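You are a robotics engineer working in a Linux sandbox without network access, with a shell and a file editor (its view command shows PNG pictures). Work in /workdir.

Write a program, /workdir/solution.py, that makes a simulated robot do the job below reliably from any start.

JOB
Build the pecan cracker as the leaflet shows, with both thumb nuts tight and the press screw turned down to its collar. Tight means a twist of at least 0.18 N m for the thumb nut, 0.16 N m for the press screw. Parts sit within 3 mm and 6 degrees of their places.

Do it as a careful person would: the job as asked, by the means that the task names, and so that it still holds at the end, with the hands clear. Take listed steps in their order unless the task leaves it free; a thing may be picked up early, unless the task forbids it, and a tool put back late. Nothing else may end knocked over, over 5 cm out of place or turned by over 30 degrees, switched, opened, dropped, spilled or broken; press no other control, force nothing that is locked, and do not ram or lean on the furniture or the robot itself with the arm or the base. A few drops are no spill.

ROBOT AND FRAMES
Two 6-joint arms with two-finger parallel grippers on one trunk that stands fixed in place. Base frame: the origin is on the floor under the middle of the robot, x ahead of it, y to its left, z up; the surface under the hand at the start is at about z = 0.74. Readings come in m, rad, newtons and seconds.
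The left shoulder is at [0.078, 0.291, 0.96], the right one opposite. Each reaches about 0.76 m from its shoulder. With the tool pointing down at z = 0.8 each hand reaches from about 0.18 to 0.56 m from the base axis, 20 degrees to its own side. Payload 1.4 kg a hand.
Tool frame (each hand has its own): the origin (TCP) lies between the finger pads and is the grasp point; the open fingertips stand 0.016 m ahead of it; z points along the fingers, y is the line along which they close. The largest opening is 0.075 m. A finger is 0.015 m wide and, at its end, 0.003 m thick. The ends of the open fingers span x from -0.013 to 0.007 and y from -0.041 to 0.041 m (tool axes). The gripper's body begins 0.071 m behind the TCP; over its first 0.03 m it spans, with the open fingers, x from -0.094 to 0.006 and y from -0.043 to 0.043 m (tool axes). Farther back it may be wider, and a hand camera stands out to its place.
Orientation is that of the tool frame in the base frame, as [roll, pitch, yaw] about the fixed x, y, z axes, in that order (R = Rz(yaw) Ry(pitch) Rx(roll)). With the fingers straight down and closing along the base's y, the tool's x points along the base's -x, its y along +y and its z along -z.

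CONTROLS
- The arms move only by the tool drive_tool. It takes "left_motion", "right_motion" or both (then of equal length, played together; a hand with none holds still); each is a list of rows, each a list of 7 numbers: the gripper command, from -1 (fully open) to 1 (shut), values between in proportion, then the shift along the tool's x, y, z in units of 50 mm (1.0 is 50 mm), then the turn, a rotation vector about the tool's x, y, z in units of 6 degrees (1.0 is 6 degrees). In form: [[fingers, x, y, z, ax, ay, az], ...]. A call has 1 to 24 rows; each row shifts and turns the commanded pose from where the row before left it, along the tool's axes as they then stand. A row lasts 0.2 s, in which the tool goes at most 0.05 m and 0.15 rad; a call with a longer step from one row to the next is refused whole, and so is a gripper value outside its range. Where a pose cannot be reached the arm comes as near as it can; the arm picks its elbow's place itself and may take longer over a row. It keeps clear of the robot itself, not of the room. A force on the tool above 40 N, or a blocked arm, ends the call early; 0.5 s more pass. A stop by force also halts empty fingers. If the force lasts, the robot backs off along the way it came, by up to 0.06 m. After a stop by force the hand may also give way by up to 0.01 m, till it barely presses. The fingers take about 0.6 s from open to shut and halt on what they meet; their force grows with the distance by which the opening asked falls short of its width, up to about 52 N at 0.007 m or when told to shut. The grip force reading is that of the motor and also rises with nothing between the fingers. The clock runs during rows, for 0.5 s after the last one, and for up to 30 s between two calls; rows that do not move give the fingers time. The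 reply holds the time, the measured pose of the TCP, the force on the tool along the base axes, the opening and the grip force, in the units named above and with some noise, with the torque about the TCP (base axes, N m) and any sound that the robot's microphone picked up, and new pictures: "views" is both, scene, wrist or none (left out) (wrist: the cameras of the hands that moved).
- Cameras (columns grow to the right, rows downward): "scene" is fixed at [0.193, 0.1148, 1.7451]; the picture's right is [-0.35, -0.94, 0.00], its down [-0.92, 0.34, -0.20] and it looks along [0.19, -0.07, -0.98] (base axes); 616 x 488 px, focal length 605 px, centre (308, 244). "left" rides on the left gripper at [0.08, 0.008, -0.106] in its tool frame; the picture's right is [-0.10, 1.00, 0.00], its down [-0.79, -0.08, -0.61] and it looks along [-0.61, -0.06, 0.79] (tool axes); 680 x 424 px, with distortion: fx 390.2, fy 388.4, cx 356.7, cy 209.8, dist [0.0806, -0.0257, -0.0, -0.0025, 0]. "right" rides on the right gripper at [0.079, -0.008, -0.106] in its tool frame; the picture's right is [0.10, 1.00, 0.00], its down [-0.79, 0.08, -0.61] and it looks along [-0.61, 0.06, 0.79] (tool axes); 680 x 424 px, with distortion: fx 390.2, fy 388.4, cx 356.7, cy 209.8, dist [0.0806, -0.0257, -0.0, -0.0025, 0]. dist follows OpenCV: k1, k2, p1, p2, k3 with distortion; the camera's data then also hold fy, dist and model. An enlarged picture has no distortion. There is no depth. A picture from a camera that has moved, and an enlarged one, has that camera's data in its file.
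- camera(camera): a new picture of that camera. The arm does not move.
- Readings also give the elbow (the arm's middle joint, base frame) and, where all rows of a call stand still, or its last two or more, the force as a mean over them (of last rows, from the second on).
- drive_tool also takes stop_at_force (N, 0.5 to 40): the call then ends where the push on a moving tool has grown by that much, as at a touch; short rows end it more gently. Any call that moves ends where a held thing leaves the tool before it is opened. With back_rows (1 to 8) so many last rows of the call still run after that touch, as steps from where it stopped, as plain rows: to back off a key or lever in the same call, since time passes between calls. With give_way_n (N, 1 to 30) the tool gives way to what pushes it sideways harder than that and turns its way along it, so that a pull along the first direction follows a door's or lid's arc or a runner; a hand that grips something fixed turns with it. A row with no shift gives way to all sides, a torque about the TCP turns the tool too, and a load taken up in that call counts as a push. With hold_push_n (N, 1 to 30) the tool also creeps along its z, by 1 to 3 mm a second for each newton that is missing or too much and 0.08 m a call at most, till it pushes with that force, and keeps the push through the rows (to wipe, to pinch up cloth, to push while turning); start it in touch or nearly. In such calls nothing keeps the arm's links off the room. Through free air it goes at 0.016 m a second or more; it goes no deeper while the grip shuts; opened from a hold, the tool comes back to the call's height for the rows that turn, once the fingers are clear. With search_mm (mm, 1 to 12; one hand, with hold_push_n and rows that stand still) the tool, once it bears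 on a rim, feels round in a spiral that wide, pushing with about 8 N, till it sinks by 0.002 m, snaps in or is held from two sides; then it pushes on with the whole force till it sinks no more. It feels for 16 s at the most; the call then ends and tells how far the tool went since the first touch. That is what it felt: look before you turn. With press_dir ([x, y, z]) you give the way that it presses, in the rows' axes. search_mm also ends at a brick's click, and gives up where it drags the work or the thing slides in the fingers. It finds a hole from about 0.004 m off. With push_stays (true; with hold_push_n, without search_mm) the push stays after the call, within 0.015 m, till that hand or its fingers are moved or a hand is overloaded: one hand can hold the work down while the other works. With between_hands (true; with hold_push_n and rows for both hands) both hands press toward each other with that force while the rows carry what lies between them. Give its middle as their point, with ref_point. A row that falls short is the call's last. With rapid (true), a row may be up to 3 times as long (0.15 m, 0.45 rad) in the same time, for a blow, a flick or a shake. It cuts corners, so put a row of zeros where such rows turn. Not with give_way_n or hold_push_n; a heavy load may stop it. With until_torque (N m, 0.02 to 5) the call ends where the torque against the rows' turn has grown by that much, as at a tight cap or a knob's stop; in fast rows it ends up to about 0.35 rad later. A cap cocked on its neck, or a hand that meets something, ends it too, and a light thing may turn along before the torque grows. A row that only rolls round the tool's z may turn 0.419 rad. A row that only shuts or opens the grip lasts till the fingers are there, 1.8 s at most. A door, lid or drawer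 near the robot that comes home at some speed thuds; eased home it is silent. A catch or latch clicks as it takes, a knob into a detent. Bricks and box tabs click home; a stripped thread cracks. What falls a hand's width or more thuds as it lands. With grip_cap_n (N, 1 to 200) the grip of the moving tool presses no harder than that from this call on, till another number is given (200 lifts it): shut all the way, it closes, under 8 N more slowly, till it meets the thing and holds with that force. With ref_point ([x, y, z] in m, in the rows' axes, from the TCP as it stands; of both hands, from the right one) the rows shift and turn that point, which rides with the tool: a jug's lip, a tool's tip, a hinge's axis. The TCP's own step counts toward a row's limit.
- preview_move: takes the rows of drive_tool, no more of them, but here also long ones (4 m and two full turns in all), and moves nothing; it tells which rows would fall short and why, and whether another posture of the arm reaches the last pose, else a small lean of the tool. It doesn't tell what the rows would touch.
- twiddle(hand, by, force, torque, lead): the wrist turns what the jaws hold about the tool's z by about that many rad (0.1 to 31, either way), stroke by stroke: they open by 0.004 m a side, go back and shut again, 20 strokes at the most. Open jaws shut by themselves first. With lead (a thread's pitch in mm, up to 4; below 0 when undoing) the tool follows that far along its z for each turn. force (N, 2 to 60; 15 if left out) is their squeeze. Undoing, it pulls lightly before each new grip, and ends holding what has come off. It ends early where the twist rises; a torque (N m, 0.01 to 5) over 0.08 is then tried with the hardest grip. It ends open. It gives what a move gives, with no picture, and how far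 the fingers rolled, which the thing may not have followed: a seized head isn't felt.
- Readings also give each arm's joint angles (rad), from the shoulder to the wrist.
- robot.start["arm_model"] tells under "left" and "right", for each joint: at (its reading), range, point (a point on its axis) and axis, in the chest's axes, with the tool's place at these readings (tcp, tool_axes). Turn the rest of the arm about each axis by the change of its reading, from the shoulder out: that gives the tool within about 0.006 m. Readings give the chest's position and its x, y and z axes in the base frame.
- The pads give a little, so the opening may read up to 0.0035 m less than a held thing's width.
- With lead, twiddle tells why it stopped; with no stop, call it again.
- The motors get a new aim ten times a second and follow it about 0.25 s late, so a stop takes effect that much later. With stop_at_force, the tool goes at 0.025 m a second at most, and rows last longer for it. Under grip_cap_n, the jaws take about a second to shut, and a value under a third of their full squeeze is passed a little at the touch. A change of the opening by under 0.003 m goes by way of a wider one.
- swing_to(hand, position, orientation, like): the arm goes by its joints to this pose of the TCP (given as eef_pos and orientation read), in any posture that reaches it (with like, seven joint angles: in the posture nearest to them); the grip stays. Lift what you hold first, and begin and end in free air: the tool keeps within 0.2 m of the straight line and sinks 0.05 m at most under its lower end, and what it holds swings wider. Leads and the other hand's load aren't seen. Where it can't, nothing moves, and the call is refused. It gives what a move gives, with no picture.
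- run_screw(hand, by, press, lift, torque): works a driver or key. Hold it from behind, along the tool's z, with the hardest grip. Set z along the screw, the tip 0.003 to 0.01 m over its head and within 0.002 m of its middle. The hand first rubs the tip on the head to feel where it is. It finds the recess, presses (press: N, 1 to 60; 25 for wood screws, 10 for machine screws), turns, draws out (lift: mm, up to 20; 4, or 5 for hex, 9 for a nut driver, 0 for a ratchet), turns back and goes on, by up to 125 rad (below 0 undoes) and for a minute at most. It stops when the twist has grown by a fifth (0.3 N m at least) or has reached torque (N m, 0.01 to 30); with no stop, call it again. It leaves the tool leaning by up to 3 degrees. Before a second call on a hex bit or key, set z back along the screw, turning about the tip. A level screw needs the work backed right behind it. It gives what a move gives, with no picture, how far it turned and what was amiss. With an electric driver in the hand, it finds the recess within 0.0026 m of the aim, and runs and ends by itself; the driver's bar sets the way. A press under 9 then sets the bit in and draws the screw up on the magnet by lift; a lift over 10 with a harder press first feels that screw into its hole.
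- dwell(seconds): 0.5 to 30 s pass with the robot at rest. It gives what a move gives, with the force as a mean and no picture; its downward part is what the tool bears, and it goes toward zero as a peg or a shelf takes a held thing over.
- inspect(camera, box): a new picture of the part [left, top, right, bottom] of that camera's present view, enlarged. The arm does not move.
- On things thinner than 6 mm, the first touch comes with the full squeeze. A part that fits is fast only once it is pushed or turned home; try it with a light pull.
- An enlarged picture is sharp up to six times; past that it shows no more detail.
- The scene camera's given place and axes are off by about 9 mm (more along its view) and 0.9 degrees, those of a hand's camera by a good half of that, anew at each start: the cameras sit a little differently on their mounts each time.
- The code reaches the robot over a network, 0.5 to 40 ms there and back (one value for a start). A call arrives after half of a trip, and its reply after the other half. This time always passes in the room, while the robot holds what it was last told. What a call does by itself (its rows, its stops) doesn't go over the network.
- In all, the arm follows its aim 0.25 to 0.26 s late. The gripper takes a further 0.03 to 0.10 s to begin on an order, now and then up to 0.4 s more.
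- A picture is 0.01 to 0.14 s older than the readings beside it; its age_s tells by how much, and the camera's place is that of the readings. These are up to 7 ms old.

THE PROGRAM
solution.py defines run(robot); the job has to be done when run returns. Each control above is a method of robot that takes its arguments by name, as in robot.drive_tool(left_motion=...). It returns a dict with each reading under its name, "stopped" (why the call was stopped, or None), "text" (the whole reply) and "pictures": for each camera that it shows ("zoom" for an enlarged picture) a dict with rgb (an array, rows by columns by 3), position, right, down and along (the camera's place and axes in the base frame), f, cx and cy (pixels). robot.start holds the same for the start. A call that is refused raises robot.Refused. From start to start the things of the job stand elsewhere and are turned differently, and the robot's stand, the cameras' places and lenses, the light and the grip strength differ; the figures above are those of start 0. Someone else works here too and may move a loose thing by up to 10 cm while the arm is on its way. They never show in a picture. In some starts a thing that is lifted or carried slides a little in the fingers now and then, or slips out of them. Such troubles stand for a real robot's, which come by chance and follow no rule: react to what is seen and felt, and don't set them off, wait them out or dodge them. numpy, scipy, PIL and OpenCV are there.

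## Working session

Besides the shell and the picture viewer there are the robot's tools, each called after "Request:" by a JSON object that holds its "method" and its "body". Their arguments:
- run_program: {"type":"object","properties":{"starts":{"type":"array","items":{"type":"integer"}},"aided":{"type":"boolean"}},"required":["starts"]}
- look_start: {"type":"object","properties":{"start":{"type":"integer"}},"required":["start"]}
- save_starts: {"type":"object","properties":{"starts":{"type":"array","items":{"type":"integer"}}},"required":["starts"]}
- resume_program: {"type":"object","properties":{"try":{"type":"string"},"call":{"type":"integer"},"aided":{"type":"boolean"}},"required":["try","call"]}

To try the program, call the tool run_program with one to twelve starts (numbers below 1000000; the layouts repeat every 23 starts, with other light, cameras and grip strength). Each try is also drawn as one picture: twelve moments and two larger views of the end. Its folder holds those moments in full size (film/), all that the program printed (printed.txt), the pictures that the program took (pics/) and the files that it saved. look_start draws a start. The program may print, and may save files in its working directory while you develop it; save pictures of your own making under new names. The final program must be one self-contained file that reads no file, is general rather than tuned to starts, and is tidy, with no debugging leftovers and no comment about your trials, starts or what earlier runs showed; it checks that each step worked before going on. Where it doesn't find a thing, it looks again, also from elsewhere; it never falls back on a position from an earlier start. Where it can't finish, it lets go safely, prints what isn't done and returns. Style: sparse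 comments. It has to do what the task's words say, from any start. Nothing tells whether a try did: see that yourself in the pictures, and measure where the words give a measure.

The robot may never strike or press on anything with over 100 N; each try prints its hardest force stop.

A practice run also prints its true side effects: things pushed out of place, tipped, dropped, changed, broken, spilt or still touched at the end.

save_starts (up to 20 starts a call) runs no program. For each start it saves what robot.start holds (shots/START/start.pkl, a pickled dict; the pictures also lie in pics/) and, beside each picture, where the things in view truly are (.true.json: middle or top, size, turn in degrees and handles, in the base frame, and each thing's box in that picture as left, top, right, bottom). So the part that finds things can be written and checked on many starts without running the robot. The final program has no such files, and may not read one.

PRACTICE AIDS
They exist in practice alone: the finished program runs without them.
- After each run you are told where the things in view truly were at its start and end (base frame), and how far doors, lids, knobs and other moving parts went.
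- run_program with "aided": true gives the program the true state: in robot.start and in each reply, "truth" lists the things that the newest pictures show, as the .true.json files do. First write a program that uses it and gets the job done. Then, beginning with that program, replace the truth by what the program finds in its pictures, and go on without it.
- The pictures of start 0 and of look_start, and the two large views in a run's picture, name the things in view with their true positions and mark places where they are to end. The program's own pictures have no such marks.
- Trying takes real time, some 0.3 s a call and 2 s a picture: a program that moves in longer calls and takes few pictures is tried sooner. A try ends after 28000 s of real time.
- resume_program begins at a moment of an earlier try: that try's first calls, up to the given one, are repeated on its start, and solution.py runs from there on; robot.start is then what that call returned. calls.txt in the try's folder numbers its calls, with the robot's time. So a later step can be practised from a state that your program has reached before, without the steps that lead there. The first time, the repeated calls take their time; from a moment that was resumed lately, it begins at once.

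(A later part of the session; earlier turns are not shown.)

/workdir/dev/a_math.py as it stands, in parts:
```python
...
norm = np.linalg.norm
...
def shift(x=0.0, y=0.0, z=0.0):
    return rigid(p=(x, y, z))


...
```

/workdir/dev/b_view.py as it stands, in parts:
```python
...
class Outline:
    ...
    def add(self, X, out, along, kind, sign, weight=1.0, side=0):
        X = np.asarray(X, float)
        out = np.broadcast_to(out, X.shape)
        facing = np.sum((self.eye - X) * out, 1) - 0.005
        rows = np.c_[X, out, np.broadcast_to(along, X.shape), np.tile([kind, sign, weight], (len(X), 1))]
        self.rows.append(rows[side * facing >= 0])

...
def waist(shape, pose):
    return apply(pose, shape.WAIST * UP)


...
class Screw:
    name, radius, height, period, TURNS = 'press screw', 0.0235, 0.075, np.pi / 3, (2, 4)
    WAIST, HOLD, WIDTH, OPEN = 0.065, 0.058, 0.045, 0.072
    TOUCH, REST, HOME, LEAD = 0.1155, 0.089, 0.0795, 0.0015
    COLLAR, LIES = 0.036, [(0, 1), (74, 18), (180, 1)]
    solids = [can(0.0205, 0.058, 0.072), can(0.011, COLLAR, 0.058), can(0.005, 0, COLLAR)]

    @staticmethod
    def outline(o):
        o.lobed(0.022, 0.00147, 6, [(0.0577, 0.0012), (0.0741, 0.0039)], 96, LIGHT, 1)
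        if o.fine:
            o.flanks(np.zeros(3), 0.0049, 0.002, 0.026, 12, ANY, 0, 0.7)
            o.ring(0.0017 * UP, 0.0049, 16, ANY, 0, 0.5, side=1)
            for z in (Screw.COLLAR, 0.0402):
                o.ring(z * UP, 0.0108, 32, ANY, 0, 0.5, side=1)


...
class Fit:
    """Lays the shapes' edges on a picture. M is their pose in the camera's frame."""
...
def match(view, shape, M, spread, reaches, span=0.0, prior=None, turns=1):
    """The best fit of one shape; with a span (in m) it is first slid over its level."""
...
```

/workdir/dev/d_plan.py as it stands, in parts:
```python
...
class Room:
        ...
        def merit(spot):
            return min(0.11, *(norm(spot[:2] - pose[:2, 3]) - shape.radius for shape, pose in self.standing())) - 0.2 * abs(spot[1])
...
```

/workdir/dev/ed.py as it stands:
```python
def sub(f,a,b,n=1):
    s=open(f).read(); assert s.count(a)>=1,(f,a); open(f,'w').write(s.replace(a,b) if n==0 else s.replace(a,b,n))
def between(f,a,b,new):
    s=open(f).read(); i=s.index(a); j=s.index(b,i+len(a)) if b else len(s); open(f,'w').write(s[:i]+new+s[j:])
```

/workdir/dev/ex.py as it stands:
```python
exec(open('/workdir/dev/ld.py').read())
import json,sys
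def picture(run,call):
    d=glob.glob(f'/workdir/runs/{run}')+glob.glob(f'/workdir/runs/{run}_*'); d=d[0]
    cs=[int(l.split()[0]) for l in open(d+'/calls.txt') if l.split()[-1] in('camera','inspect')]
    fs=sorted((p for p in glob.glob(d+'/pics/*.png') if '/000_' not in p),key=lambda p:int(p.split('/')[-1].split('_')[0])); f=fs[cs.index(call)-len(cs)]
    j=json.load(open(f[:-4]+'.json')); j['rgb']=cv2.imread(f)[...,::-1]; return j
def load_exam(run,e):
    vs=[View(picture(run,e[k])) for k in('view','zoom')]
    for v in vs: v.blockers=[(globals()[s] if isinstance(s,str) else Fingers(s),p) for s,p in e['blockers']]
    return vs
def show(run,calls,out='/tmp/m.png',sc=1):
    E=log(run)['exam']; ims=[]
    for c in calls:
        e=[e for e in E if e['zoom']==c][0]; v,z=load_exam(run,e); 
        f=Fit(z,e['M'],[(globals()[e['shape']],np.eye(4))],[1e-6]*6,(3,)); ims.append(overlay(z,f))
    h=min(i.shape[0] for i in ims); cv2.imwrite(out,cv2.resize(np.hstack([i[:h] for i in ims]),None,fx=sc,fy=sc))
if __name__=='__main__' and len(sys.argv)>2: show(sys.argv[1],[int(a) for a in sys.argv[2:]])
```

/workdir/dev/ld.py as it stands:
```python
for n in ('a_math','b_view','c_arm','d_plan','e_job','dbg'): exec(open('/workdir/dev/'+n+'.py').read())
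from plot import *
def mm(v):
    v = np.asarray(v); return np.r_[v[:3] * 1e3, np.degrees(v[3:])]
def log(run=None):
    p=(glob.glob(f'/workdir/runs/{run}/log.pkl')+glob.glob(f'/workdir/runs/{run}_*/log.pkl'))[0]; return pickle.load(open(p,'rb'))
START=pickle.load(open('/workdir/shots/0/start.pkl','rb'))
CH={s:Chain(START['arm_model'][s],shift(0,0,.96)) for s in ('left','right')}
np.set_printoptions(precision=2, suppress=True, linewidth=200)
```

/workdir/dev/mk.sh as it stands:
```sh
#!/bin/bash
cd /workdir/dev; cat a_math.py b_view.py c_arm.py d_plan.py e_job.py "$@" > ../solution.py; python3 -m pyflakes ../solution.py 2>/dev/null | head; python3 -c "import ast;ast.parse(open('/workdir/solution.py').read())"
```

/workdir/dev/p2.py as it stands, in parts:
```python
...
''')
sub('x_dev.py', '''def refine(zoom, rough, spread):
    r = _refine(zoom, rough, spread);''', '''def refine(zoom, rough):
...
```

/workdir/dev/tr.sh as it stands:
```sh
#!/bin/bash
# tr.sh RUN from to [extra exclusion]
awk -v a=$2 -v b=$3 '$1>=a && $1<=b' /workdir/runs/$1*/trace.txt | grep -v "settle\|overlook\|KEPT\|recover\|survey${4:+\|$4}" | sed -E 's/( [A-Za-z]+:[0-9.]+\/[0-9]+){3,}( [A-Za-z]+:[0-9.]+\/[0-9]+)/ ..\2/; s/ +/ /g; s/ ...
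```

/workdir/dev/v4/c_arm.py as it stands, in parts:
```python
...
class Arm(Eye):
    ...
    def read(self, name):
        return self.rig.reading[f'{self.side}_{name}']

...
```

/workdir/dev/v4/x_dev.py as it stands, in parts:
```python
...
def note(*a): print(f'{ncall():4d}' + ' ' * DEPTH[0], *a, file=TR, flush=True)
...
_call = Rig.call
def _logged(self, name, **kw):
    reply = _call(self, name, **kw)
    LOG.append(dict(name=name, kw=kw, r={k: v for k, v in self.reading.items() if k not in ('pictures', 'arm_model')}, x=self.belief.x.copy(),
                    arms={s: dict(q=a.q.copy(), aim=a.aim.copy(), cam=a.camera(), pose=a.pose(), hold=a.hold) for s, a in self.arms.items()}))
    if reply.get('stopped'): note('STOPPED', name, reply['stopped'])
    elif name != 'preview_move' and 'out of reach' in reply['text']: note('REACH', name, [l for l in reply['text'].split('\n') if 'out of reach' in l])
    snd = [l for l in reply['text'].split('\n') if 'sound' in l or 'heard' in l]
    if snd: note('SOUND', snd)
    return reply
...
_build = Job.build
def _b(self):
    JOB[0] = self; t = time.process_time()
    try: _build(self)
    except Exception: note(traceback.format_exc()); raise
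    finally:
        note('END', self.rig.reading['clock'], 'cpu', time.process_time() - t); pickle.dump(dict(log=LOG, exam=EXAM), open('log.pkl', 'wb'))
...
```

View /tmp/m.png

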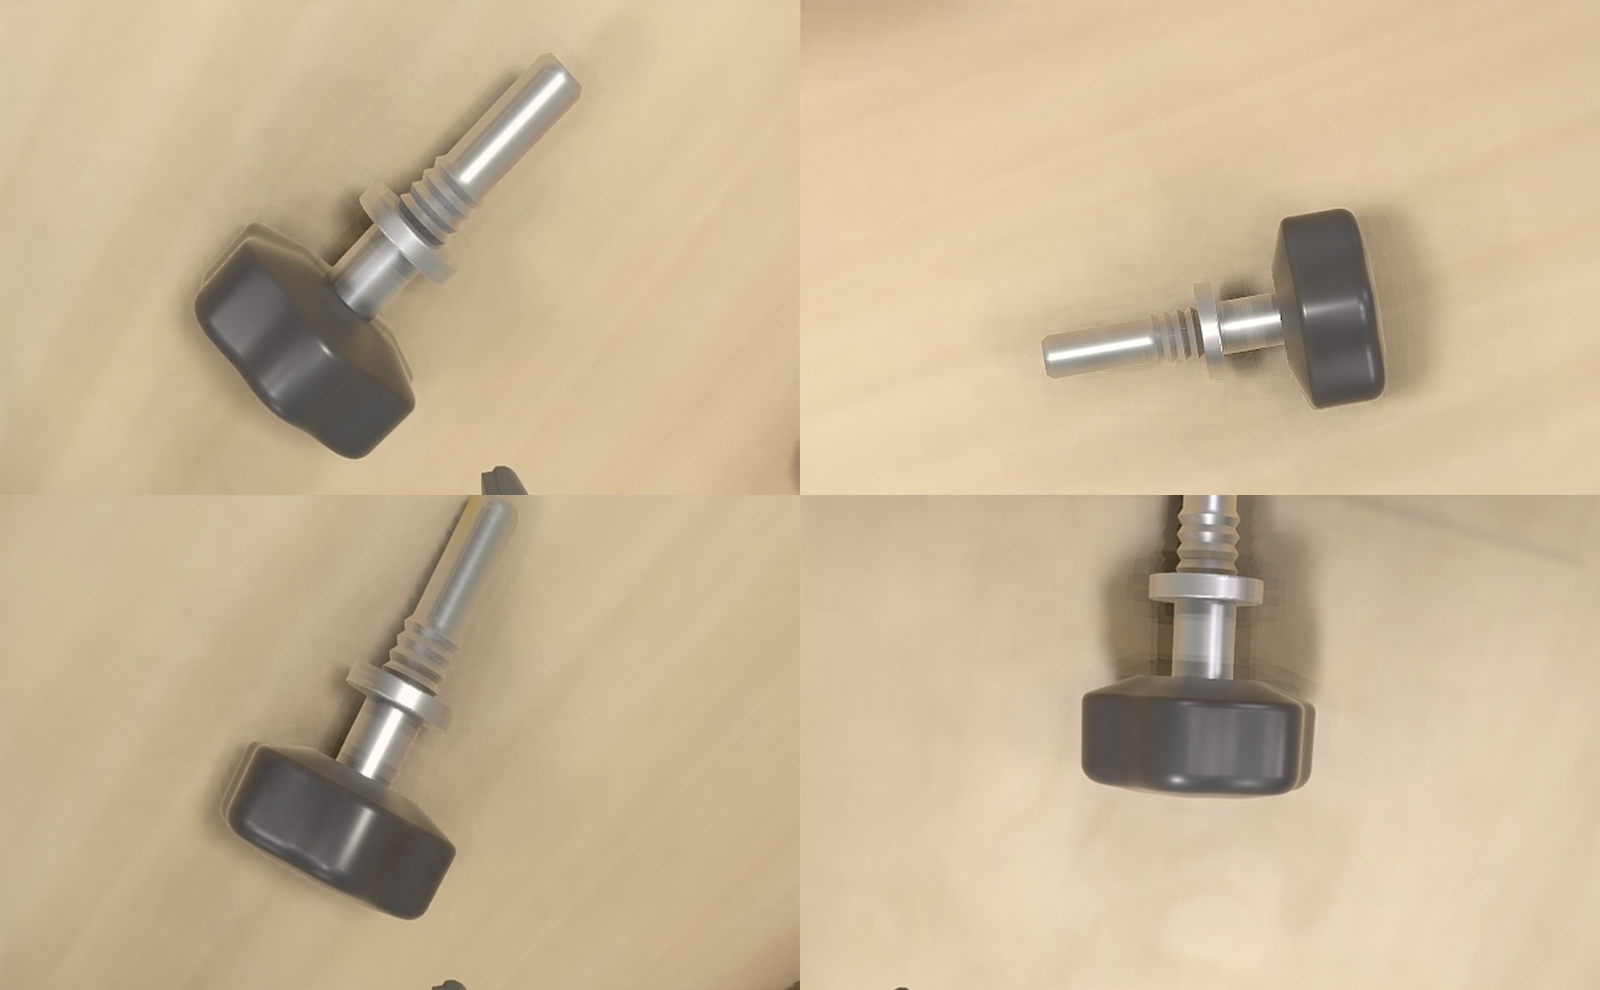

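```bash
cd /workdir/dev; cat > /tmp/p1.py <<'E'
def _r(zoom, rough):
    best = {}
    for x, y in ((0, 0), (0, 1), (0, -1), (1, 0), (-1, 0)):
        for shape, fit in rough:
            M=fit.M
            if x or y or ALW:
                p=waist(shape,M); M=shift(*p*(norm(waist(shape,fit.prior))/norm(p)-1))@M
            fit = match(zoom, shape, shift(STEP * x, STEP * y) @ M, fit.spread, (12, 8, 5, 3, 3), 0, fit.prior, shape.TURNS[1])
            best[shape] = max(fit, best.get(shape, fit), key=Fit.evidence)
        shape = max(best, key=lambda s: best[s].merit())
        if not 0.25 < best[shape].score < 0.75:
            break
    return shape, best[shape]
E
(python3 t47.py "exec(open('/tmp/p1.py').read()); ALW=0; STEP=.002" > /tmp/a.txt &  python3 t47.py "exec(open('/tmp/p1.py').read()); ALW=0; STEP=.002; Screw.LIES=[(0,1),(74,18),(86,18),(180,1)]; Screw.TURNS=(2,6)" > /tmp/b.txt; wait); grep -v "no sus" /tmp/a.txt; echo; grep -v "no sus" /tmp/b.txt
```

```text
036_start0 572 left tilt 86 -> 0.58/130 (85, False, array([  2.62,  -9.57, -12.61])) 8.4s
036_start0 578 scene tilt 86 -> 0.73/175 (82, False, array([  0.26,  -3.6 , -21.02])) 10.7s
036_start0 599 left tilt 86 -> 0.64/133 (84, False, array([-1.24, -4.51, -8.25])) 13.0s
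036_start0 620 right tilt 86 -> 0.53/151 None 11.0s
036_start0 624 right tilt 86 -> 0.60/82 (78, False, array([-2.13, -0.95, -6.36])) 10.8s
036_start0 644 left tilt 86 -> 0.58/129 (85, False, array([ 1.46, -6.4 , -6.76])) 10.6s
036_start0 727 right tilt 86 -> 0.52/174 None 11.3s
035_start0 547 left tilt 72 -> 0.80/148 (72, True, array([-1.98, -0.61,  5.59])) 5.0s
029_start0 594 scene tilt 91 -> 0.68/152 (89, False, array([ -0.13,   1.24, -14.67])) 10.0s
029_start0 602 scene tilt 91 -> 0.72/152 (89, False, array([ -0.59,   0.55, -15.03])) 9.7s
029_start0 645 right tilt 72 -> 0.95/146 (70, True, array([-1.64,  1.04,  7.05])) 4.4s

036_start0 572 left tilt 86 -> 0.75/134 (86, False, array([-1.33, -3.14,  1.3 ])) 25.0s
036_start0 578 scene tilt 86 -> 0.85/131 (87, True, array([-1.55, -0.47, -5.  ])) 11.6s
036_start0 599 left tilt 86 -> 0.92/135 (86, True, array([-2.41,  7.02,  2.84])) 10.2s
036_start0 620 right tilt 86 -> 0.78/151 (85, True, array([-3.02, -7.36,  2.48])) 11.3s
036_start0 624 right tilt 86 -> 0.94/87 (85, True, array([-6.74, -5.62,  3.37])) 11.6s
036_start0 644 left tilt 86 -> 0.62/136 (83, False, array([-2.07, -1.65,  3.84])) 26.5s
036_start0 727 right tilt 86 -> 0.94/173 (86, True, array([-2.28,  1.65,  6.52])) 10.4s
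035_start0 547 left tilt 72 -> 0.85/169 (72, True, array([-2.92,  0.27,  8.19])) 8.6s
029_start0 594 scene tilt 91 -> 0.84/184 (90, True, array([-4.29,  0.03,  4.05])) 9.9s
029_start0 602 scene tilt 91 -> 0.83/183 (90, True, array([-4.23,  0.04,  3.7 ])) 10.9s
029_start0 645 right tilt 72 -> 0.95/146 (70, True, array([-1.64,  1.04,  7.05])) 9.3s
```

```bash
cd /workdir/dev; (python3 t47.py "Screw.LIES=[(0,1),(74,18),(87,18),(180,1)]; Screw.TURNS=(2,6)" > /tmp/a.txt &  python3 t47.py "Screw.LIES=[(0,1),(74,12),(87,12),(180,1)]; Screw.TURNS=(3,6)" > /tmp/b.txt; wait); grep -v "no sus" /tmp/a.txt; echo; grep -v "no sus" /tmp/b.txt
```

```text
036_start0 572 left tilt 86 -> 0.79/140 (86, True, array([-2.57, -1.08,  5.7 ])) 18.3s
036_start0 578 scene tilt 86 -> 0.84/139 (85, True, array([-2.86,  0.58,  5.6 ])) 11.9s
036_start0 599 left tilt 86 -> 0.90/135 (86, True, array([-2.41,  6.96,  2.8 ])) 11.4s
036_start0 620 right tilt 86 -> 0.82/151 (85, True, array([-3.05, -7.65,  2.86])) 13.0s
036_start0 624 right tilt 86 -> 0.94/87 (85, True, array([-6.78, -5.68,  3.46])) 12.4s
036_start0 644 left tilt 86 -> 0.73/135 (86, False, array([-0.48, -3.35, -0.25])) 24.8s
036_start0 727 right tilt 86 -> 0.94/173 (86, True, array([-2.28,  1.63,  6.57])) 11.3s
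035_start0 547 left tilt 72 -> 0.83/170 (72, True, array([-2.96,  0.32,  8.34])) 10.2s
029_start0 594 scene tilt 91 -> 0.83/184 (90, True, array([-4.37,  0.02,  4.42])) 14.7s
029_start0 602 scene tilt 91 -> 0.82/184 (90, True, array([-4.04,  0.07,  2.81])) 13.4s
029_start0 645 right tilt 72 -> 0.95/146 (70, True, array([-1.64,  1.04,  7.05])) 9.2s

036_start0 572 left tilt 86 -> 0.89/140 (85, True, array([-2.85, -0.64,  6.86])) 15.6s
036_start0 578 scene tilt 86 -> 0.82/137 (87, True, array([-1.89,  0.02, -0.84])) 11.0s
036_start0 599 left tilt 86 -> 0.92/134 (86, True, array([-2.43,  7.09,  2.92])) 14.4s
036_start0 620 right tilt 86 -> 0.96/152 (85, True, array([-3.44, -7.81,  3.1 ])) 12.1s
036_start0 624 right tilt 86 -> 0.94/87 (85, True, array([-7.02, -5.83,  3.7 ])) 12.0s
036_start0 644 left tilt 86 -> 0.85/139 (85, True, array([-2.51, -0.18,  6.93])) 17.1s
036_start0 727 right tilt 86 -> 0.94/173 (86, True, array([-2.28,  1.63,  6.57])) 10.1s
035_start0 547 left tilt 72 -> 0.83/168 (72, True, array([-2.89,  0.23,  8.07])) 11.3s
029_start0 594 scene tilt 91 -> 0.82/184 (90, True, array([-3.88,  0.12,  2.05])) 13.7s
029_start0 602 scene tilt 91 -> 0.83/183 (90, True, array([-3.85,  0.11,  1.89])) 13.0s
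029_start0 645 right tilt 72 -> 0.95/146 (70, True, array([-1.64,  1.04,  7.05])) 9.0s
```

```bash
cd /workdir/dev; python3 - <<'E'
exec(open('ed.py').read())
sub('b_view.py',"np.pi / 3, (2, 4)","np.pi / 3, (3, 6)")
sub('b_view.py',"[(0, 1), (74, 18), (180, 1)]","[(0, 1), (74, 12), (87, 12), (180, 1)]")
sub('x_dev.py',"""def _logged(self, name, **kw):
""","""T0, LIMIT = time.time(), [2100]
class Abort(BaseException): pass
def _logged(self, name, **kw):
    if time.time() - T0 > LIMIT[0]: raise Abort()
""")
sub('x_dev.py',"    try: _build(self)\n","    try: _build(self)\n    except Abort: print('ABORTED'); note('ABORTED')\n")
E
./mk.sh x_dev.py
```

```text
(no output)
```

Request:
{"method": "run_program", "body": {"starts": [25,26,32,34], "aided": true}}

```text
start 25: the program ran to its end; ended at 1260 s after 657 calls; force stops 0; side effects: none; picture: runs/037_start25/film.png
truly, at the start (base frame, m): cracker base middle [0.449, 0.243, 0.798], turned 12.0 degrees; anvil cup middle [0.499, 0.467, 0.753], turned -67.0 degrees; cracker bridge middle [0.319, 0.405, 0.752], turned 2.0 degrees; thumb nut middle [0.273, -0.125, 0.748], turned 2.0 degrees; thumb nut middle [0.343, 0.135, 0.748], turned 100.0 degrees; press screw middle [0.5, 0.104, 0.777], turned -18.0 degrees; oak block middle [0.455, -0.09, 0.76], turned -90.0 degrees
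truly, at the end (base frame, m): cracker base middle [0.449, 0.243, 0.798], turned 12.0 degrees; cracker bridge middle [0.45, 0.243, 0.843], turned -168.0 degrees; thumb nut middle [0.508, 0.255, 0.855], turned 140.0 degrees; press screw middle [0.45, 0.243, 0.857], turned 52.0 degrees

start 26: the program ran to its end; ended at 1318 s after 665 calls; force stops 0; side effects: cracker screw is still touched; picture: runs/037_start26/film.png
truly, at the start (base frame, m): cracker base middle [0.376, -0.011, 0.798], turned -49.0 degrees; anvil cup middle [0.201, 0.083, 0.753], turned 128.0 degrees; cracker bridge middle [0.443, 0.168, 0.752], turned -139.0 degrees; thumb nut middle [0.526, -0.187, 0.748], turned -115.0 degrees; thumb nut middle [0.205, -0.056, 0.748], turned 88.0 degrees; press screw middle [0.217, -0.194, 0.777], turned 120.0 degrees; oak block middle [0.405, -0.24, 0.76], turned -90.0 degrees; cracker leaflet middle [0.639, 0.132, 0.873], turned -87.0 degrees
truly, at the end (base frame, m): cracker base middle [0.376, -0.011, 0.798], turned -49.0 degrees; anvil cup middle [0.377, -0.011, 0.771], turned 132.0 degrees; cracker bridge middle [0.377, -0.012, 0.843], turned -49.0 degrees; thumb nut middle [0.337, 0.034, 0.855], turned 88.0 degrees; press screw middle [0.377, -0.012, 0.863], turned -147.0 degrees; oak block middle [0.405, -0.24, 0.76], turned -90.0 degrees; cracker leaflet middle [0.639, 0.132, 0.873], turned -87.0 degrees; berry sprig middle [0.488, 0.656, 0.786], turned -90.0 degrees; whole pecan middle [0.668, -0.229, 0.755], turned -4.0 degrees; whole pecan middle [0.689, -0.231, 0.754], turned 2.0 degrees; whole pecan middle [0.712, -0.231, 0.754], turned 3.0 degrees; whole pecan middle [0.674, -0.28, 0.754], turned 177.0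 degrees; square dish middle [0.705, -0.255, 0.754], turned -90.0 degrees; whole pecan middle [0.698, -0.281, 0.754], turned 177.0 degrees; whole pecan middle [0.735, -0.229, 0.754], turned -3.0 degrees
Setback: the left arm was stopped in row 13 (left hand): the held thing left the tool; the commanded pose is now the measured one
Setback: the left arm was stopped in row 9 (left hand): the held thing left the tool; the commanded pose is now the measured one
Setback: the right arm was stopped in row 8 (right hand): the held thing left the tool; the commanded pose is now the measured one
ABORTED

start 32: the program ran to its end; ended at 1309 s after 688 calls; force stops 0; side effects: cracker screw is still touched; picture: runs/037_start32/film.png
truly, at the start (base frame, m): cracker base middle [0.413, -0.032, 0.798], turned -64.0 degrees; anvil cup middle [0.235, 0.005, 0.753], turned -166.0 degrees; cracker bridge middle [0.275, 0.139, 0.752], turned 102.0 degrees; thumb nut middle [0.276, -0.155, 0.748], turned -3.0 degrees; thumb nut middle [0.421, -0.357, 0.748], turned -94.0 degrees; press screw middle [0.35, -0.244, 0.777], turned -13.0 degrees; oak block middle [0.455, -0.29, 0.76], turned -90.0 degrees; cracker leaflet middle [0.65, 0.049, 0.873], turned -97.0 degrees; whole pecan middle [0.718, -0.279, 0.755], turned -4.0 degrees
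truly, at the end (base frame, m): cracker base middle [0.413, -0.032, 0.798], turned -65.0 degrees; anvil cup middle [0.413, -0.033, 0.771], turned 131.0 degrees; cracker bridge middle [0.413, -0.032, 0.843], turned 116.0 degrees; thumb nut middle [0.439, -0.086, 0.855], turned 122.0 degrees; thumb nut middle [0.387, 0.022, 0.855], turned -43.0 degrees; press screw middle [0.413, -0.032, 0.864], turned 157.0 degrees; cracker leaflet middle [0.65, 0.049, 0.873], turned -97.0 degrees; oak block middle [0.455, -0.29, 0.76], turned -90.0 degrees; berry sprig middle [0.538, 0.606, 0.786], turned -90.0 degrees; whole pecan middle [0.718, -0.279, 0.755], turned -4.0 degrees; whole pecan middle [0.739, -0.281, 0.754], turned 2.0 degrees
Setback: the base is not where it was
Setback: the base is not where it was
Setback: the base is not where it was
Setback: the right arm was stopped in row 12 (right hand): the held thing left the tool; the commanded pose is now the measured one
ABORTED

start 34: the program ran to its end; ended at 1437 s after 629 calls; force stops 0; side effects: cracker nut on the floor; cracker nut was dropped, not set down; picture: runs/037_start34/film.png
truly, at the start (base frame, m): cracker base middle [0.393, -0.139, 0.798], turned -177.0 degrees; anvil cup middle [0.647, 0.156, 0.753], turned -119.0 degrees; cracker bridge middle [0.607, -0.032, 0.752], turned -58.0 degrees; thumb nut middle [0.409, -0.348, 0.748], turned 18.0 degrees; thumb nut middle [0.29, -0.31, 0.748], turned -112.0 degrees; press screw middle [0.65, -0.168, 0.777], turned -41.0 degrees; oak block middle [0.505, -0.29, 0.76], turned -90.0 degrees; berry sprig middle [0.588, 0.606, 0.786], turned -90.0 degrees
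truly, at the end (base frame, m): cracker base middle [0.393, -0.139, 0.798], turned -177.0 degrees; anvil cup middle [0.393, -0.139, 0.771], turned 171.0 degrees; cracker bridge middle [0.393, -0.139, 0.843], turned 3.0 degrees; thumb nut middle [0.333, -0.142, 0.855], turned 40.0 degrees; press screw middle [0.65, -0.168, 0.777], turned -41.0 degrees; oak block middle [0.505, -0.29, 0.76], turned -90.0 degrees; berry sprig middle [0.588, 0.606, 0.786], turned -90.0 degrees
Setback: the bridge is not where it was
Setback: the right arm was stopped in row 13 (right hand): the held thing left the tool; the commanded pose is now the measured one
Setback: the thumb nut is not where it was
Setback: the thumb nut is out of reach
Setback: the thumb nut is not where it was
ABORTED
```

```bash
cd /workdir; uptime; ps aux --sort=-%cpu | head -5 | cut -c1-150; for s in 25 26 32 34; do echo == $s; ls -l --time-style=full-iso runs/037_start$s/state_*.pkl | awk '{print $7,$9}' | sort | sed 's/runs.*state_//' | cut -c1-8,19- | tr '\n' ' '; echo; grep -h "pull True\|TROUBLE\|SOUND\|REACH\|feel_way\|END" runs/037_start$s/trace.txt | sed -E 's/ +/ /g' | cut -c1-150; done
```

```text
 07:21:41 up 13:47,  0 users,  load average: 0.09, 0.27, 0.43
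USER       PID %CPU %MEM    VSZ   RSS TTY      STAT START   TIME COMMAND
root      8260  0.5  0.0      0     0 ?        I    05:08   0:41 [kdamond.0]
root         1  0.4  0.3  68180 14036 ?        S<Ll Dec21   3:47 /process_api --firecracker-init --addr 0.0.0.0:2024 --max-ws-buffer-size 32768 --bloc
root      8526  0.0  0.0      0     0 ?        I    06:38   0:01 [kworker/1:0-virtio_vsock]
== 25
06:45:47 50.pkl 06:46:36 73.pkl 06:47:27 103.pkl 06:48:04 123.pkl 06:49:19 155.pkl 06:50:05 174.pkl 06:51:13 201.pkl 06:58:02 313.pkl 06:59:00 335.pkl 07:00:35 361.pkl 07:09:00 500.pkl 07:09:43 519.pkl 07:10:58 543.pkl 
 148 feel_way_in [ 0.93 -0.01 90.21 -1.41 0.89] h-77 lag [ 0.09 -0.37 -0.1 -0.11 0.04 0.02] F [-1.0, -0.3, 0.2] T [0.02, -0.22, -0.01] w 28.2/58.8
 308 pull True [0.31, 0.41]
 495 pull True [0.29, 0.45]
 650 pull True [0.3, 0.39, 0.38, 0.39, 0.39, 0.36, 0.49]
 657 END 1259.9 cpu 107.210683888
== 26
06:46:01 53.pkl 06:46:47 73.pkl 06:47:30 96.pkl 06:48:13 115.pkl 06:48:19 119.pkl 06:50:51 141.pkl 06:52:20 170.pkl 06:53:01 189.pkl 06:53:08 194.pkl 06:53:59 214.pkl 06:54:05 219.pkl 06:55:34 249.pkl 06:57:25 283.pkl 07:05:08 418.pkl 07:06:02 440.pkl 07:07:19 465.pkl 07:14:46 590.pkl 07:15:22 606.pkl 07:17:11 634.pkl 
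 117 TROUBLE the left arm was stopped in row 13 (left hand): the held thing left the tool; the commanded pose is now the measured one
 164 feel_way_in [ 0.57 2.18 90.17 -2.75 -4.05] h28 lag [-0.08 -0.2 -0.33 0.06 -0.36 0.11] F [-0.5, 0.5, 0.0] T [0.03, -0.07, -0.06] w 27.6/51.5
 191 TROUBLE the left arm was stopped in row 9 (left hand): the held thing left the tool; the commanded pose is now the measured one
 216 TROUBLE the right arm was stopped in row 8 (right hand): the held thing left the tool; the commanded pose is now the measured one
 413 pull True [0.16, 0.25, 0.28, 0.36, 0.39, 0.48]
 585 pull True [0.3, 0.4]
 628 feel_way_in [ 1.16 0.74 90.6 0.35 -0.26] h111 lag [ 0. -0.32 -0.07 -0.28 -0.1 -0. ] F [-2.1, -1.4, -0.9] T [0.11, -0.03, 0.02] w 45.9/53.0
 665 END 1317.9 cpu 201.403496555
== 32
06:47:23 91.pkl 06:48:18 114.pkl 06:49:21 144.pkl 06:50:08 166.pkl 06:51:14 197.pkl 06:52:07 218.pkl 06:52:13 222.pkl 06:53:02 243.pkl 06:54:22 271.pkl 07:01:56 381.pkl 07:06:53 478.pkl 07:09:02 511.pkl 07:15:32 616.pkl 07:16:10 636.pkl 07:17:16 659.pkl 
 36 TROUBLE the base is not where it was
 48 TROUBLE the base is not where it was
 60 TROUBLE the base is not where it was
 219 SOUND ['heard: thud']
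 220 TROUBLE the right arm was stopped in row 12 (right hand): the held thing left the tool; the commanded pose is now the measured one
 376 pull True [0.33, 0.41]
 505 feel_way_in [ 56.42 0.4 111.03 0.03 3.18] h118 lag [ 0.05 -0.3 -0.05 -0.27 0.19 -0.08] F [-2.0, -1.1, -0.7] T [-0.12, 0.03, 0.07] w 26.8/59.3
 611 pull True [0.26, 0.45]
 688 END 1308.7 cpu 177.709709107
== 34
06:46:00 55.pkl 06:46:37 74.pkl 06:47:50 109.pkl 06:48:19 125.pkl 06:50:23 149.pkl 06:51:56 188.pkl 06:52:40 208.pkl 06:53:49 232.pkl 07:01:11 348.pkl 07:02:05 367.pkl 07:02:14 371.pkl 07:06:36 440.pkl 07:14:51 568.pkl 07:16:07 581.pkl 
 122 TROUBLE the bridge is not where it was
 181 feel_way_in [-0.89 2.65 90.55 -1.61 3.43] h99 lag [ 0.05 -0.33 -0.12 -0.04 -0.05 0.05] F [0.2, 0.2, -0.6] T [-0.02, -0.2, 0.01] w 28.2/53.2
 343 pull True [0.23, 0.38, 0.37, 0.44]
 368 SOUND ['heard: thud, thud, thud, thud']
 369 TROUBLE the right arm was stopped in row 13 (right hand): the held thing left the tool; the commanded pose is now the measured one
 438 TROUBLE the thumb nut is not where it was
 566 TROUBLE the thumb nut is out of reach
 578 TROUBLE the thumb nut is not where it was
 629 END 1436.7 cpu 359.16203541799996
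```

```bash
cd /workdir; c=$(grep "left the tool" runs/037_start34/trace.txt | head -1 | awk '{print $1}'); dev/tr.sh 037_start34 $((c-25)) 700 'sight\|trace' | cut -c1-185 | head -120
```

```text
 343 pull True [0.23, 0.38, 0.37, 0.44]
 343 let_go right
 348 exam right Nut:0.80/208 Nut:0.95/207 OK [ 338.54 -138.56 847.49] d [ 0.08 0.52 0.2 0.37 -0.05 14.47] | thumb nut err [5.54 3.38 0.99] tilt 0 yaw 1.5
 348 inspect model [-60.02 -0.09 106.83] seen [-59.92 0.43 107.03 0. -0.56 173.6 ]
 348 mount Nut 0.060
 348 fetch Nut T[ 458. -133. 854.]
 348 confirm right Nut[ 415.04 -348.16 741.91] 0.389
 353 exam right Nut:0.82/208 Nut:0.96/208 OK [ 413.43 -346.1 739.65] d [-1.61 2.06 -2.27 -0.07 0.02 15.46] | thumb nut err [4.43 1.91 0.15] tilt 0 yaw 1.9
 355 plan Grip(4.2 right p21 take23 put113 sw180)
 355 pick Nut[ 413.43 -346.09 739.65] Grip(4.2 right p21 take23 put113 sw180)
 360 exam right Nut:0.90/242 Nut:0.90/242 OK [ 413.36 -344.82 739.85] d [-0.07 1.27 0.2 -0.19 0.11 -0.4 ] | thumb nut err [4.37 3.21 0.35] tilt 0 yaw 1.5
 363 exam right Nut:0.86/242 Nut:0.84/240 OK [ 415.24 -343.82 738.86] d [ 1.87 0.96 -0.98 0.05 0.05 0.7 ] | thumb nut err [ 6.25 4.17 -0.64] tilt 0 yaw 2.2
 366 shut 200 0.0269 53.1
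 367 insert Grip(4.2 right p21 take23 put113 sw180) 0.060
 368 STOPPED drive_tool stopped in row 13 (right hand): the held thing left the tool; the commanded pose is now the measured one
 368 SOUND ['heard: thud, thud, thud, thud']
 369 TROUBLE the right arm was stopped in row 13 (right hand): the held thing left the tool; the commanded pose is now the measured one
 371 mount Nut 0.060
 371 fetch Nut T[ 458. -133. 854.]
 374 exam scene .. Nut:0.67/207 OK [ 402.06 -130.8 859.9 ] ax [-0.55 -0.13 0.82] 74 | cracker bridge err [ 4.39 7.08 23.91] tilt 0 yaw 2.2
 394 exam right Screw:0.23/137 Screw:0.12/145 NO [ 265.27 -168.2 742.16] d [14.94 -4.48 1.69 0.02 -0.01 78.76] | thumb nut err [-67.73 -26.22 -75.34] tilt 0 yaw 8.8
 429 exam right Nut nothing 0.13 [ 482.15 -386.17 740.47]
 429 confirm right Nut[ 402.06 -130.8 859.9 ] 0.285
 433 exam right .. Nut:0.60/186 OK [ 425.61 -100.75 775.06] ax [ 0.05 -0.98 -0.2 ] 74 | anvil cup err [33.04 29.93 2.4 ] tilt 0 yaw -4.6
 434 plan Grip(33.9 right p-8 take89 put89 sw0)
 434 pick Nut[ 425.61 -100.75 775.06] Grip(33.9 right p-8 take89 put89 sw0)
 438 exam right Nut nothing 0.11 [ 425.61 -100.75 775.06]
 438 TROUBLE the thumb nut is not where it was
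 440 mount Nut 0.060
 440 fetch Nut T[ 458. -133. 854.]
 444 exam scene .. Nut:0.62/373 OK [ 388.78 -116.71 867.94] ax [-0.06 0.97 -0.22] 74 | cracker bridge err [-4.73 30.58 23.1 ] tilt 0 yaw 0.5
 498 confirm left Nut[ 388.78 -116.71 867.94] -1.426
 503 exam left Nut:0.51/243 Nut:0.45/242 NO [ 395.78 -126.35 847.74] ax [ 0.04 -0.23 0.97] 74 | cracker bridge err [ 3.13 10.67 13. ] tilt 0 yaw -5.8
 503 exam left Nut nothing 0.32 [ 269.06 -313.57 740.47]
 503 exam left Nut nothing 0.14 [ 163.35 -411.35 740.47]
 507 exam scene .. Nut:0.68/207 OK [ 392.12 -135.19 858.86] ax [0.48 0.28 0.83] 74 | cracker bridge err [ 3.17 6.16 22.95] tilt 0 yaw 2.7
 527 exam right Screw:0.22/136 Screw:0.12/137 NO [ 266.66 -166.93 740.8 ] d [15.17 -2.74 0.33 -0. 0.03 36.18] | thumb nut err [-66.33 -24.93 -76.7 ] tilt 0 yaw 26.2
 562 exam right Nut nothing 0.11 [ 482.39 -383.38 740.47]
 562 confirm right Nut[ 392.12 -135.19 858.86] 0.461
 566 exam right .. Nut:0.83/92 OK [436.54 -89.19 753.27] ax [ 0.05 -0.96 -0.26] 74 | anvil cup err [ 43.95 41.61 -19.94] tilt 0 yaw -4.4
 566 TROUBLE the thumb nut is out of reach
 568 mount Nut 0.060
 568 fetch Nut T[ 458. -133. 854.]
 568 confirm right Nut[436.54 -89.19 753.27] 0.511
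 572 exam right .. Nut:0.56/160 OK [ 377.4 -102.88 858.14] ax [ 0.02 -1. -0.03] 74 | cracker bridge err [-15.43 27.63 14.92] tilt 0 yaw -1.9
 573 plan Grip(18.3 right p40 take92 put92 sw0)
 573 pick Nut[ 377.4 -102.88 858.14] Grip(18.3 right p40 take92 put92 sw0)
 578 exam right Nut nothing 0.03 [ 377.4 -102.88 858.14]
 578 TROUBLE the thumb nut is not where it was
 581 mount Nut 0.060
 581 fetch Nut T[ 458. -133. 854.]
 585 exam scene .. Nut:0.61/373 OK [ 389.08 -116.84 867.11] ax [-0.07 0.97 -0.22] 74 | cracker bridge err [-4.53 30.42 22.22] tilt 0 yaw 0.6
 605 exam right Screw:0.23/138 Screw:0.13/145 NO [ 264.04 -166.99 740.41] d [13.7 -3. -0.05 -0.02 0.02 79.47] | thumb nut err [-68.95 -24.98 -77.09] tilt 0 yaw 9.5
 629 ABORTED
 629 END 1436.7 cpu 359.16203541799996
```

```bash
cd /workdir/dev; cat > t48.py <<'E'
exec(open('/workdir/dev/ld.py').read())
import sys
for run in sys.argv[1:]:
    L=log(run)['log']
    for i,e in enumerate(L):
        if 'left the tool' in (e['r']['stopped'] or '') and e['name']=='drive_tool' and 'left the tool' not in (L[i-1]['r']['stopped'] or ''):
            side='left' if 'left_motion' in e['kw'] else 'right'; a=e['arms'][side]; p=(a['pose']@a['hold'])[:3,3]; p0=(L[i-1]['arms'][side]['pose']@a['hold'])[:3,3]
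            before={ (t['name'],tuple(t['centre'])) for l in L[:i] for t in l['r'].get('truth',[]) if 'centre' in t}
            new=[]
            for l in L[i:i+14]:
                for t in l['r'].get('truth',[]):
                    if 'centre' in t and t['name'] in('thumb nut','anvil cup','cracker bridge','press screw') and (t['name'],tuple(t['centre'])) not in before and t['centre'][2]<.79:
                        before.add((t['name'],tuple(t['centre']))); new.append(f"{t['name']} {t['centre']} tilt {t['tilt']}")
            print(run,i+1,'from',p0,'at',p,'|',new[:2])
E
python3 t48.py 024_start7 025_start6 030_start8 037_start26 037_start32 037_start34; cat lay.py | head -30
```

```text
024_start7 132 from [0.48 0.37 0.74] at [0.48 0.37 0.77] | ['cracker bridge [0.479, 0.355, 0.752] tilt 0']
025_start6 84 from [0.49 0.09 0.88] at [0.49 0.09 0.78] | ['anvil cup [0.495, 0.088, 0.775] tilt 28']
030_start8 196 from [0.3  0.18 0.88] at [0.29 0.18 0.8 ] | ['cracker bridge [0.305, 0.184, 0.752] tilt 180']
037_start26 116 from [0.44 0.16 0.76] at [0.45 0.16 0.88] | ['cracker bridge [0.438, 0.167, 0.752] tilt 0']
037_start26 190 from [ 0.21 -0.06  0.77] at [ 0.21 -0.06  0.84] | ['thumb nut [0.198, -0.065, 0.748] tilt 0']
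037_start26 215 from [ 0.52 -0.2   0.76] at [ 0.53 -0.2   0.82] | ['thumb nut [0.519, -0.189, 0.748] tilt 0']
037_start32 219 from [ 0.28 -0.16  0.77] at [ 0.28 -0.16  0.89] | ['thumb nut [0.252, -0.145, 0.748] tilt 180']
037_start34 368 from [ 0.41 -0.34  0.77] at [ 0.41 -0.34  0.89] | ['thumb nut [0.419, -0.607, 0.061] tilt 92', 'thumb nut [0.424, -0.702, 0.008] tilt 180']
import json,glob,pickle,numpy as np
def layouts():
    out={}
    for s in range(12):
        th={}
        for f in glob.glob(f'/workdir/shots/{s}/pics/*.true.json'):
            d=json.load(open(f))
            for t in (d if isinstance(d,list) else d.get('things',d.get('truth',[]))): th[(t['name'],tuple(np.round(t['centre'],2)))]=t
        for run in glob.glob(f'/workdir/runs/020_start{s}')+({3:['/workdir/runs/014_start3'],9:['/workdir/runs/010_start9']}.get(s,[])):
            L=pickle.load(open(run+'/log.pkl','rb'))
            for e in L[:40]:
                for t in e['r'].get('truth',[]):
                    if not any(k[0]==t['name'] and np.linalg.norm(np.array(k[1])-t['centre'])<.02 for k in th): th[(t['name'],tuple(np.round(t['centre'],2)))]=t
        out[s]=list(th.values())
    return out
if __name__=='__main__':
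    L=layouts(); pickle.dump(L,open('layouts.pkl','wb'))
    for s,th in L.items():
        print(s,'; '.join(f"{t['name'].split()[-1]} {t['centre'][0]*1e3:.0f},{t['centre'][1]*1e3:.0f}"+(f" y{t['yaw']:.0f}" if t['name'].split()[-1] in('base','bridge','leaflet') else '') for t in sorted(th,key=lambda t:t['name'])))
    print([t for t in L[0] if 'leaflet' in t['name'] or 'dish' in t['name']])
```

View /workdir/runs/037_start34/film.png

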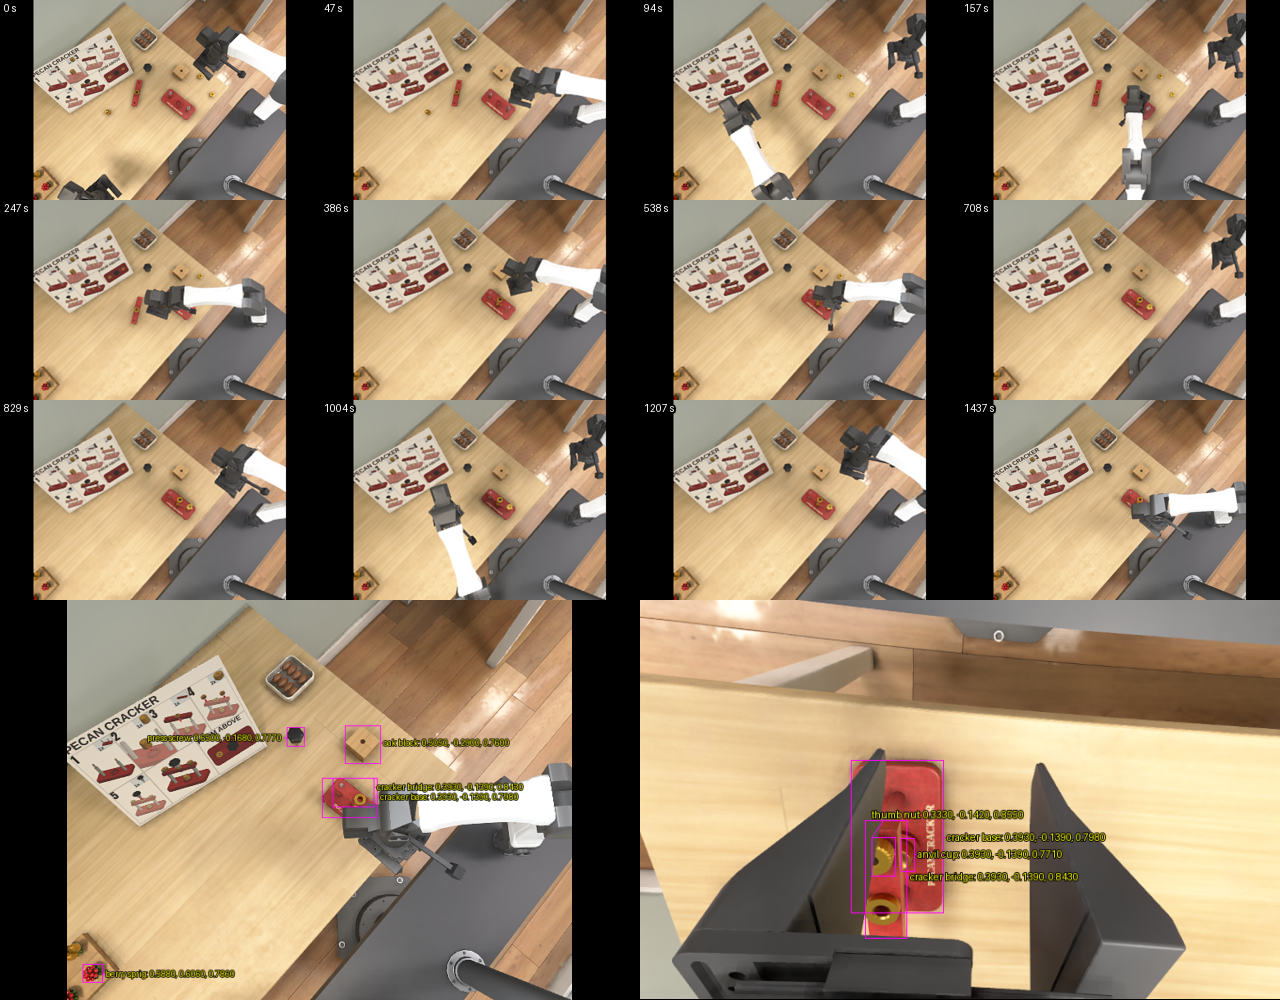

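```bash
cd /workdir; dev/tr.sh 037_start32 0 92 'trace' | cut -c1-170 | grep -v "exam" | head -60;  dev/tr.sh 037_start32 485 515 'exam' | cut -c1-170
```

```text
 2 mount Cup 0
 8 sight scene 0.97/292 True s0.6 [ 1.98 3.32 -6.02 -0.42 -0.38 -0.16] | cracker base err [ -6.34 -13.21 0.42] tilt 0 yaw -1.1
 14 calibrate right
 16 sight right 0.89/287 True s4.0 [ 3.17 5.34 -5.27 -0.73 0.93 -3.02] | cracker base err [ 1.03 -3.61 0.31] tilt 0 yaw -0.9
 18 sight right 0.88/300 True s3.6 [ 0.1 0.64 -0.2 -0.25 0.19 -0.27] | cracker base err [ 3.55 -5.06 0.36] tilt 0 yaw -0.8
 20 sight right 0.91/284 True s3.5 [ 0.15 -0.8 0.33 -0.22 -0.46 -0.07] | cracker base err [ 3.88 -4.46 0.39] tilt 0 yaw -0.7
 22 sight right 0.96/277 True s1.5 [-0.34 0.04 0.56 -0.04 0.05 0.2 ] | cracker base err [ 4.28 -3.85 0.3 ] tilt 0 yaw -0.7
 24 sight right 0.88/285 True s2.7 [ 0.83 -1.05 -0.71 -0.13 -0.38 0.07] | cracker base err [ 4.28 -4.09 0.25] tilt 0 yaw -0.6
 28 sight right 0.92/306 True s1.8 [ 0.44 -0.95 0.35 -0.01 -0.07 0.11] | cracker base err [ 4.52 -4.56 0.26] tilt 0 yaw -0.5
 30 sight right 0.88/285 True s2.4 [-0.79 0.65 0.2 0. 0.19 0.05] | cracker base err [ 4.4 -4.23 0.17] tilt 0 yaw -0.6
 32 sight right 0.86/292 True s1.5 [ 0.09 0.83 0.68 0.14 0.13 -0.06] | cracker base err [ 4.74 -4.35 0.17] tilt 0 yaw -0.5
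 32 fingers True 8 1.9 [-2.13 -0.5 -7.05 -0.29 -0.03 -0.07] [-0.16 -0.03 0.14 -0.53 0.46 -3.99]
 32 calibrate left
 36 sight left 0.42/318 False s1.9 [-0.48 1.84 -1.46 -0.19 2.06 -1.66] | cracker base err [ 4.49 -4.3 0.29] tilt 0 yaw -0.5
 36 sight left 0.42/318 False s1.9 [-0.48 1.84 -1.46 -0.19 2.06 -1.66] | cracker base err [ 4.49 -4.3 0.29] tilt 0 yaw -0.5
 36 TROUBLE the base is not where it was
 38 mount Cup 0
 43 sight scene 0.97/292 True s0.2 [ 1.9 3.53 -1.83 0.13 -0.14 -0.18] | cracker base err [ 4.38 -4.22 0.27] tilt 0 yaw -0.5
 45 calibrate left
 48 sight left 0.41/288 False s0.2 [ 1.34 1.17 -3.41 -0.1 2.11 -1.93] | cracker base err [ 4.38 -4.22 0.27] tilt 0 yaw -0.5
 48 sight left 0.41/288 False s0.2 [ 1.34 1.17 -3.41 -0.1 2.11 -1.93] | cracker base err [ 4.38 -4.22 0.27] tilt 0 yaw -0.5
 48 TROUBLE the base is not where it was
 50 mount Cup 0
 55 sight scene 0.96/292 True s0.2 [ 2.03 3.67 -1.54 0.11 -0.14 -0.2 ] | cracker base err [ 4.31 -4.15 0.26] tilt 0 yaw -0.5
 57 calibrate left
 60 sight left 0.43/288 False s0.2 [ 0.25 0.4 -2.09 -0.29 2.39 -1.68] | cracker base err [ 4.31 -4.15 0.26] tilt 0 yaw -0.5
 60 sight left 0.43/288 False s0.2 [ 0.25 0.4 -2.09 -0.29 2.39 -1.68] | cracker base err [ 4.31 -4.15 0.26] tilt 0 yaw -0.5
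 60 TROUBLE the base is not where it was
 62 mount Cup 0
 67 sight scene 0.97/292 True s0.1 [ 0.2 0.4 -1.32 0.07 -0.08 -0.19] | cracker base err [ 4.3 -4.15 0.25] tilt 0 yaw -0.5
 69 calibrate left
 72 sight left 0.68/288 True s5.5 [-3.49 3.35 3.29 -0.6 1.17 -5.89] | cracker base err [ 5.93 -5.63 0.49] tilt 0 yaw -0.8
 74 sight left 0.95/304 True s8.7 [-1.85 0.33 2.66 -0.14 -0.18 -0.09] | cracker base err [ 6.42 -5.88 0.52] tilt 0 yaw -1.0
 76 sight left 0.97/288 True s2.9 [-0.82 0.26 0.06 -0.06 0.15 -0.19] | cracker base err [ 6.52 -5.91 0.45] tilt 0 yaw -1.0
 78 sight left 0.91/295 True s2.1 [-0.82 0.75 0.1 -0.02 -0.05 0.16] | cracker base err [ 5.85 -5.34 0.39] tilt 0 yaw -0.8
 82 sight left 0.84/287 True s6.4 [ 1.26 -0.03 2.33 -0.27 -0.37 0.01] | cracker base err [ 5.42 -4.53 0.66] tilt 0 yaw -0.8
 86 sight left 0.97/288 True s1.4 [ 0.82 -0.63 0.3 -0.15 0.06 -0.06] | cracker base err [ 6.02 -5.04 0.59] tilt 0 yaw -1.0
 88 sight left 0.96/277 True s10.0 [-2.36 -0.4 -1.61 -0.03 0.15 -0.08] | cracker base err [ 5.42 -4.64 0.79] tilt 0 yaw -0.8
 90 sight left 0.92/284 True s3.4 [-0.42 0.97 -1.45 0.09 0.04 0.13] | cracker base err [ 5.65 -4.95 0.54] tilt 0 yaw -0.8
 91 fingers True 8 0.5 [-2.61 -5.13 3.28 -0.02 0.22 -0.02] [ 0.33 -0.01 0.04 -1.17 0.94 5.7 ]
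 91 fetch Cup T[419. -37. 758.]
 91 confirm right Cup[237.84 3.8 735.88] 1.565
 488 sight right 0.94/93 True s7.2 [-0.15 -0.54 -1.44 0.09 -0.12 -0.03] | cracker base err [ 5.75 -5.2 0.44] tilt 0 yaw -0.7
 492 sight right 0.93/90 True s5.6 [-0.14 -1.03 -0.8 0.02 -0. 0.06] | cracker base err [ 5.6 -5.2 0.47] tilt 0 yaw -0.8
 495 sight right 0.92/89 True s6.6 [-1.44 -1.07 -0.31 -0.02 0.25 0.11] | cracker base err [ 5.54 -5.12 0.5 ] tilt 0 yaw -0.8
 499 sight right 0.93/98 True s10.5 [ 0.57 -0.39 -1.21 0.02 0.08 0.1 ] | cracker base err [ 5.42 -5.25 0.52] tilt 0 yaw -0.8
 502 sink [ 60.57 0.13 115.82 -0.31 -0.51] h118  F [-4.1, -0.6, 1.5] T [-0.02, 0.0, 0.02] w 26.9/59.4
 505 feel_way_in [ 56.42 0.4 111.03 0.03 3.18] h118  F [-2.0, -1.1, -0.7] T [-0.12, 0.03, 0.07] w 26.8/59.3
 505 start_thread right T[447. -96. 876.] . 3.142
 506 trace 22 True [ 55.78 -3. 132.9 ] h-59  F [-3.0, -4.6, 3.8] T [-0.34, 0.54, 0.1] w 26.8/59.3
 508 let_go right
 511 tighten Nut[ 60. 0. 113.5] 0.060
 512 plan Grip(3.2 right p14 take119 put119 sw180)
```

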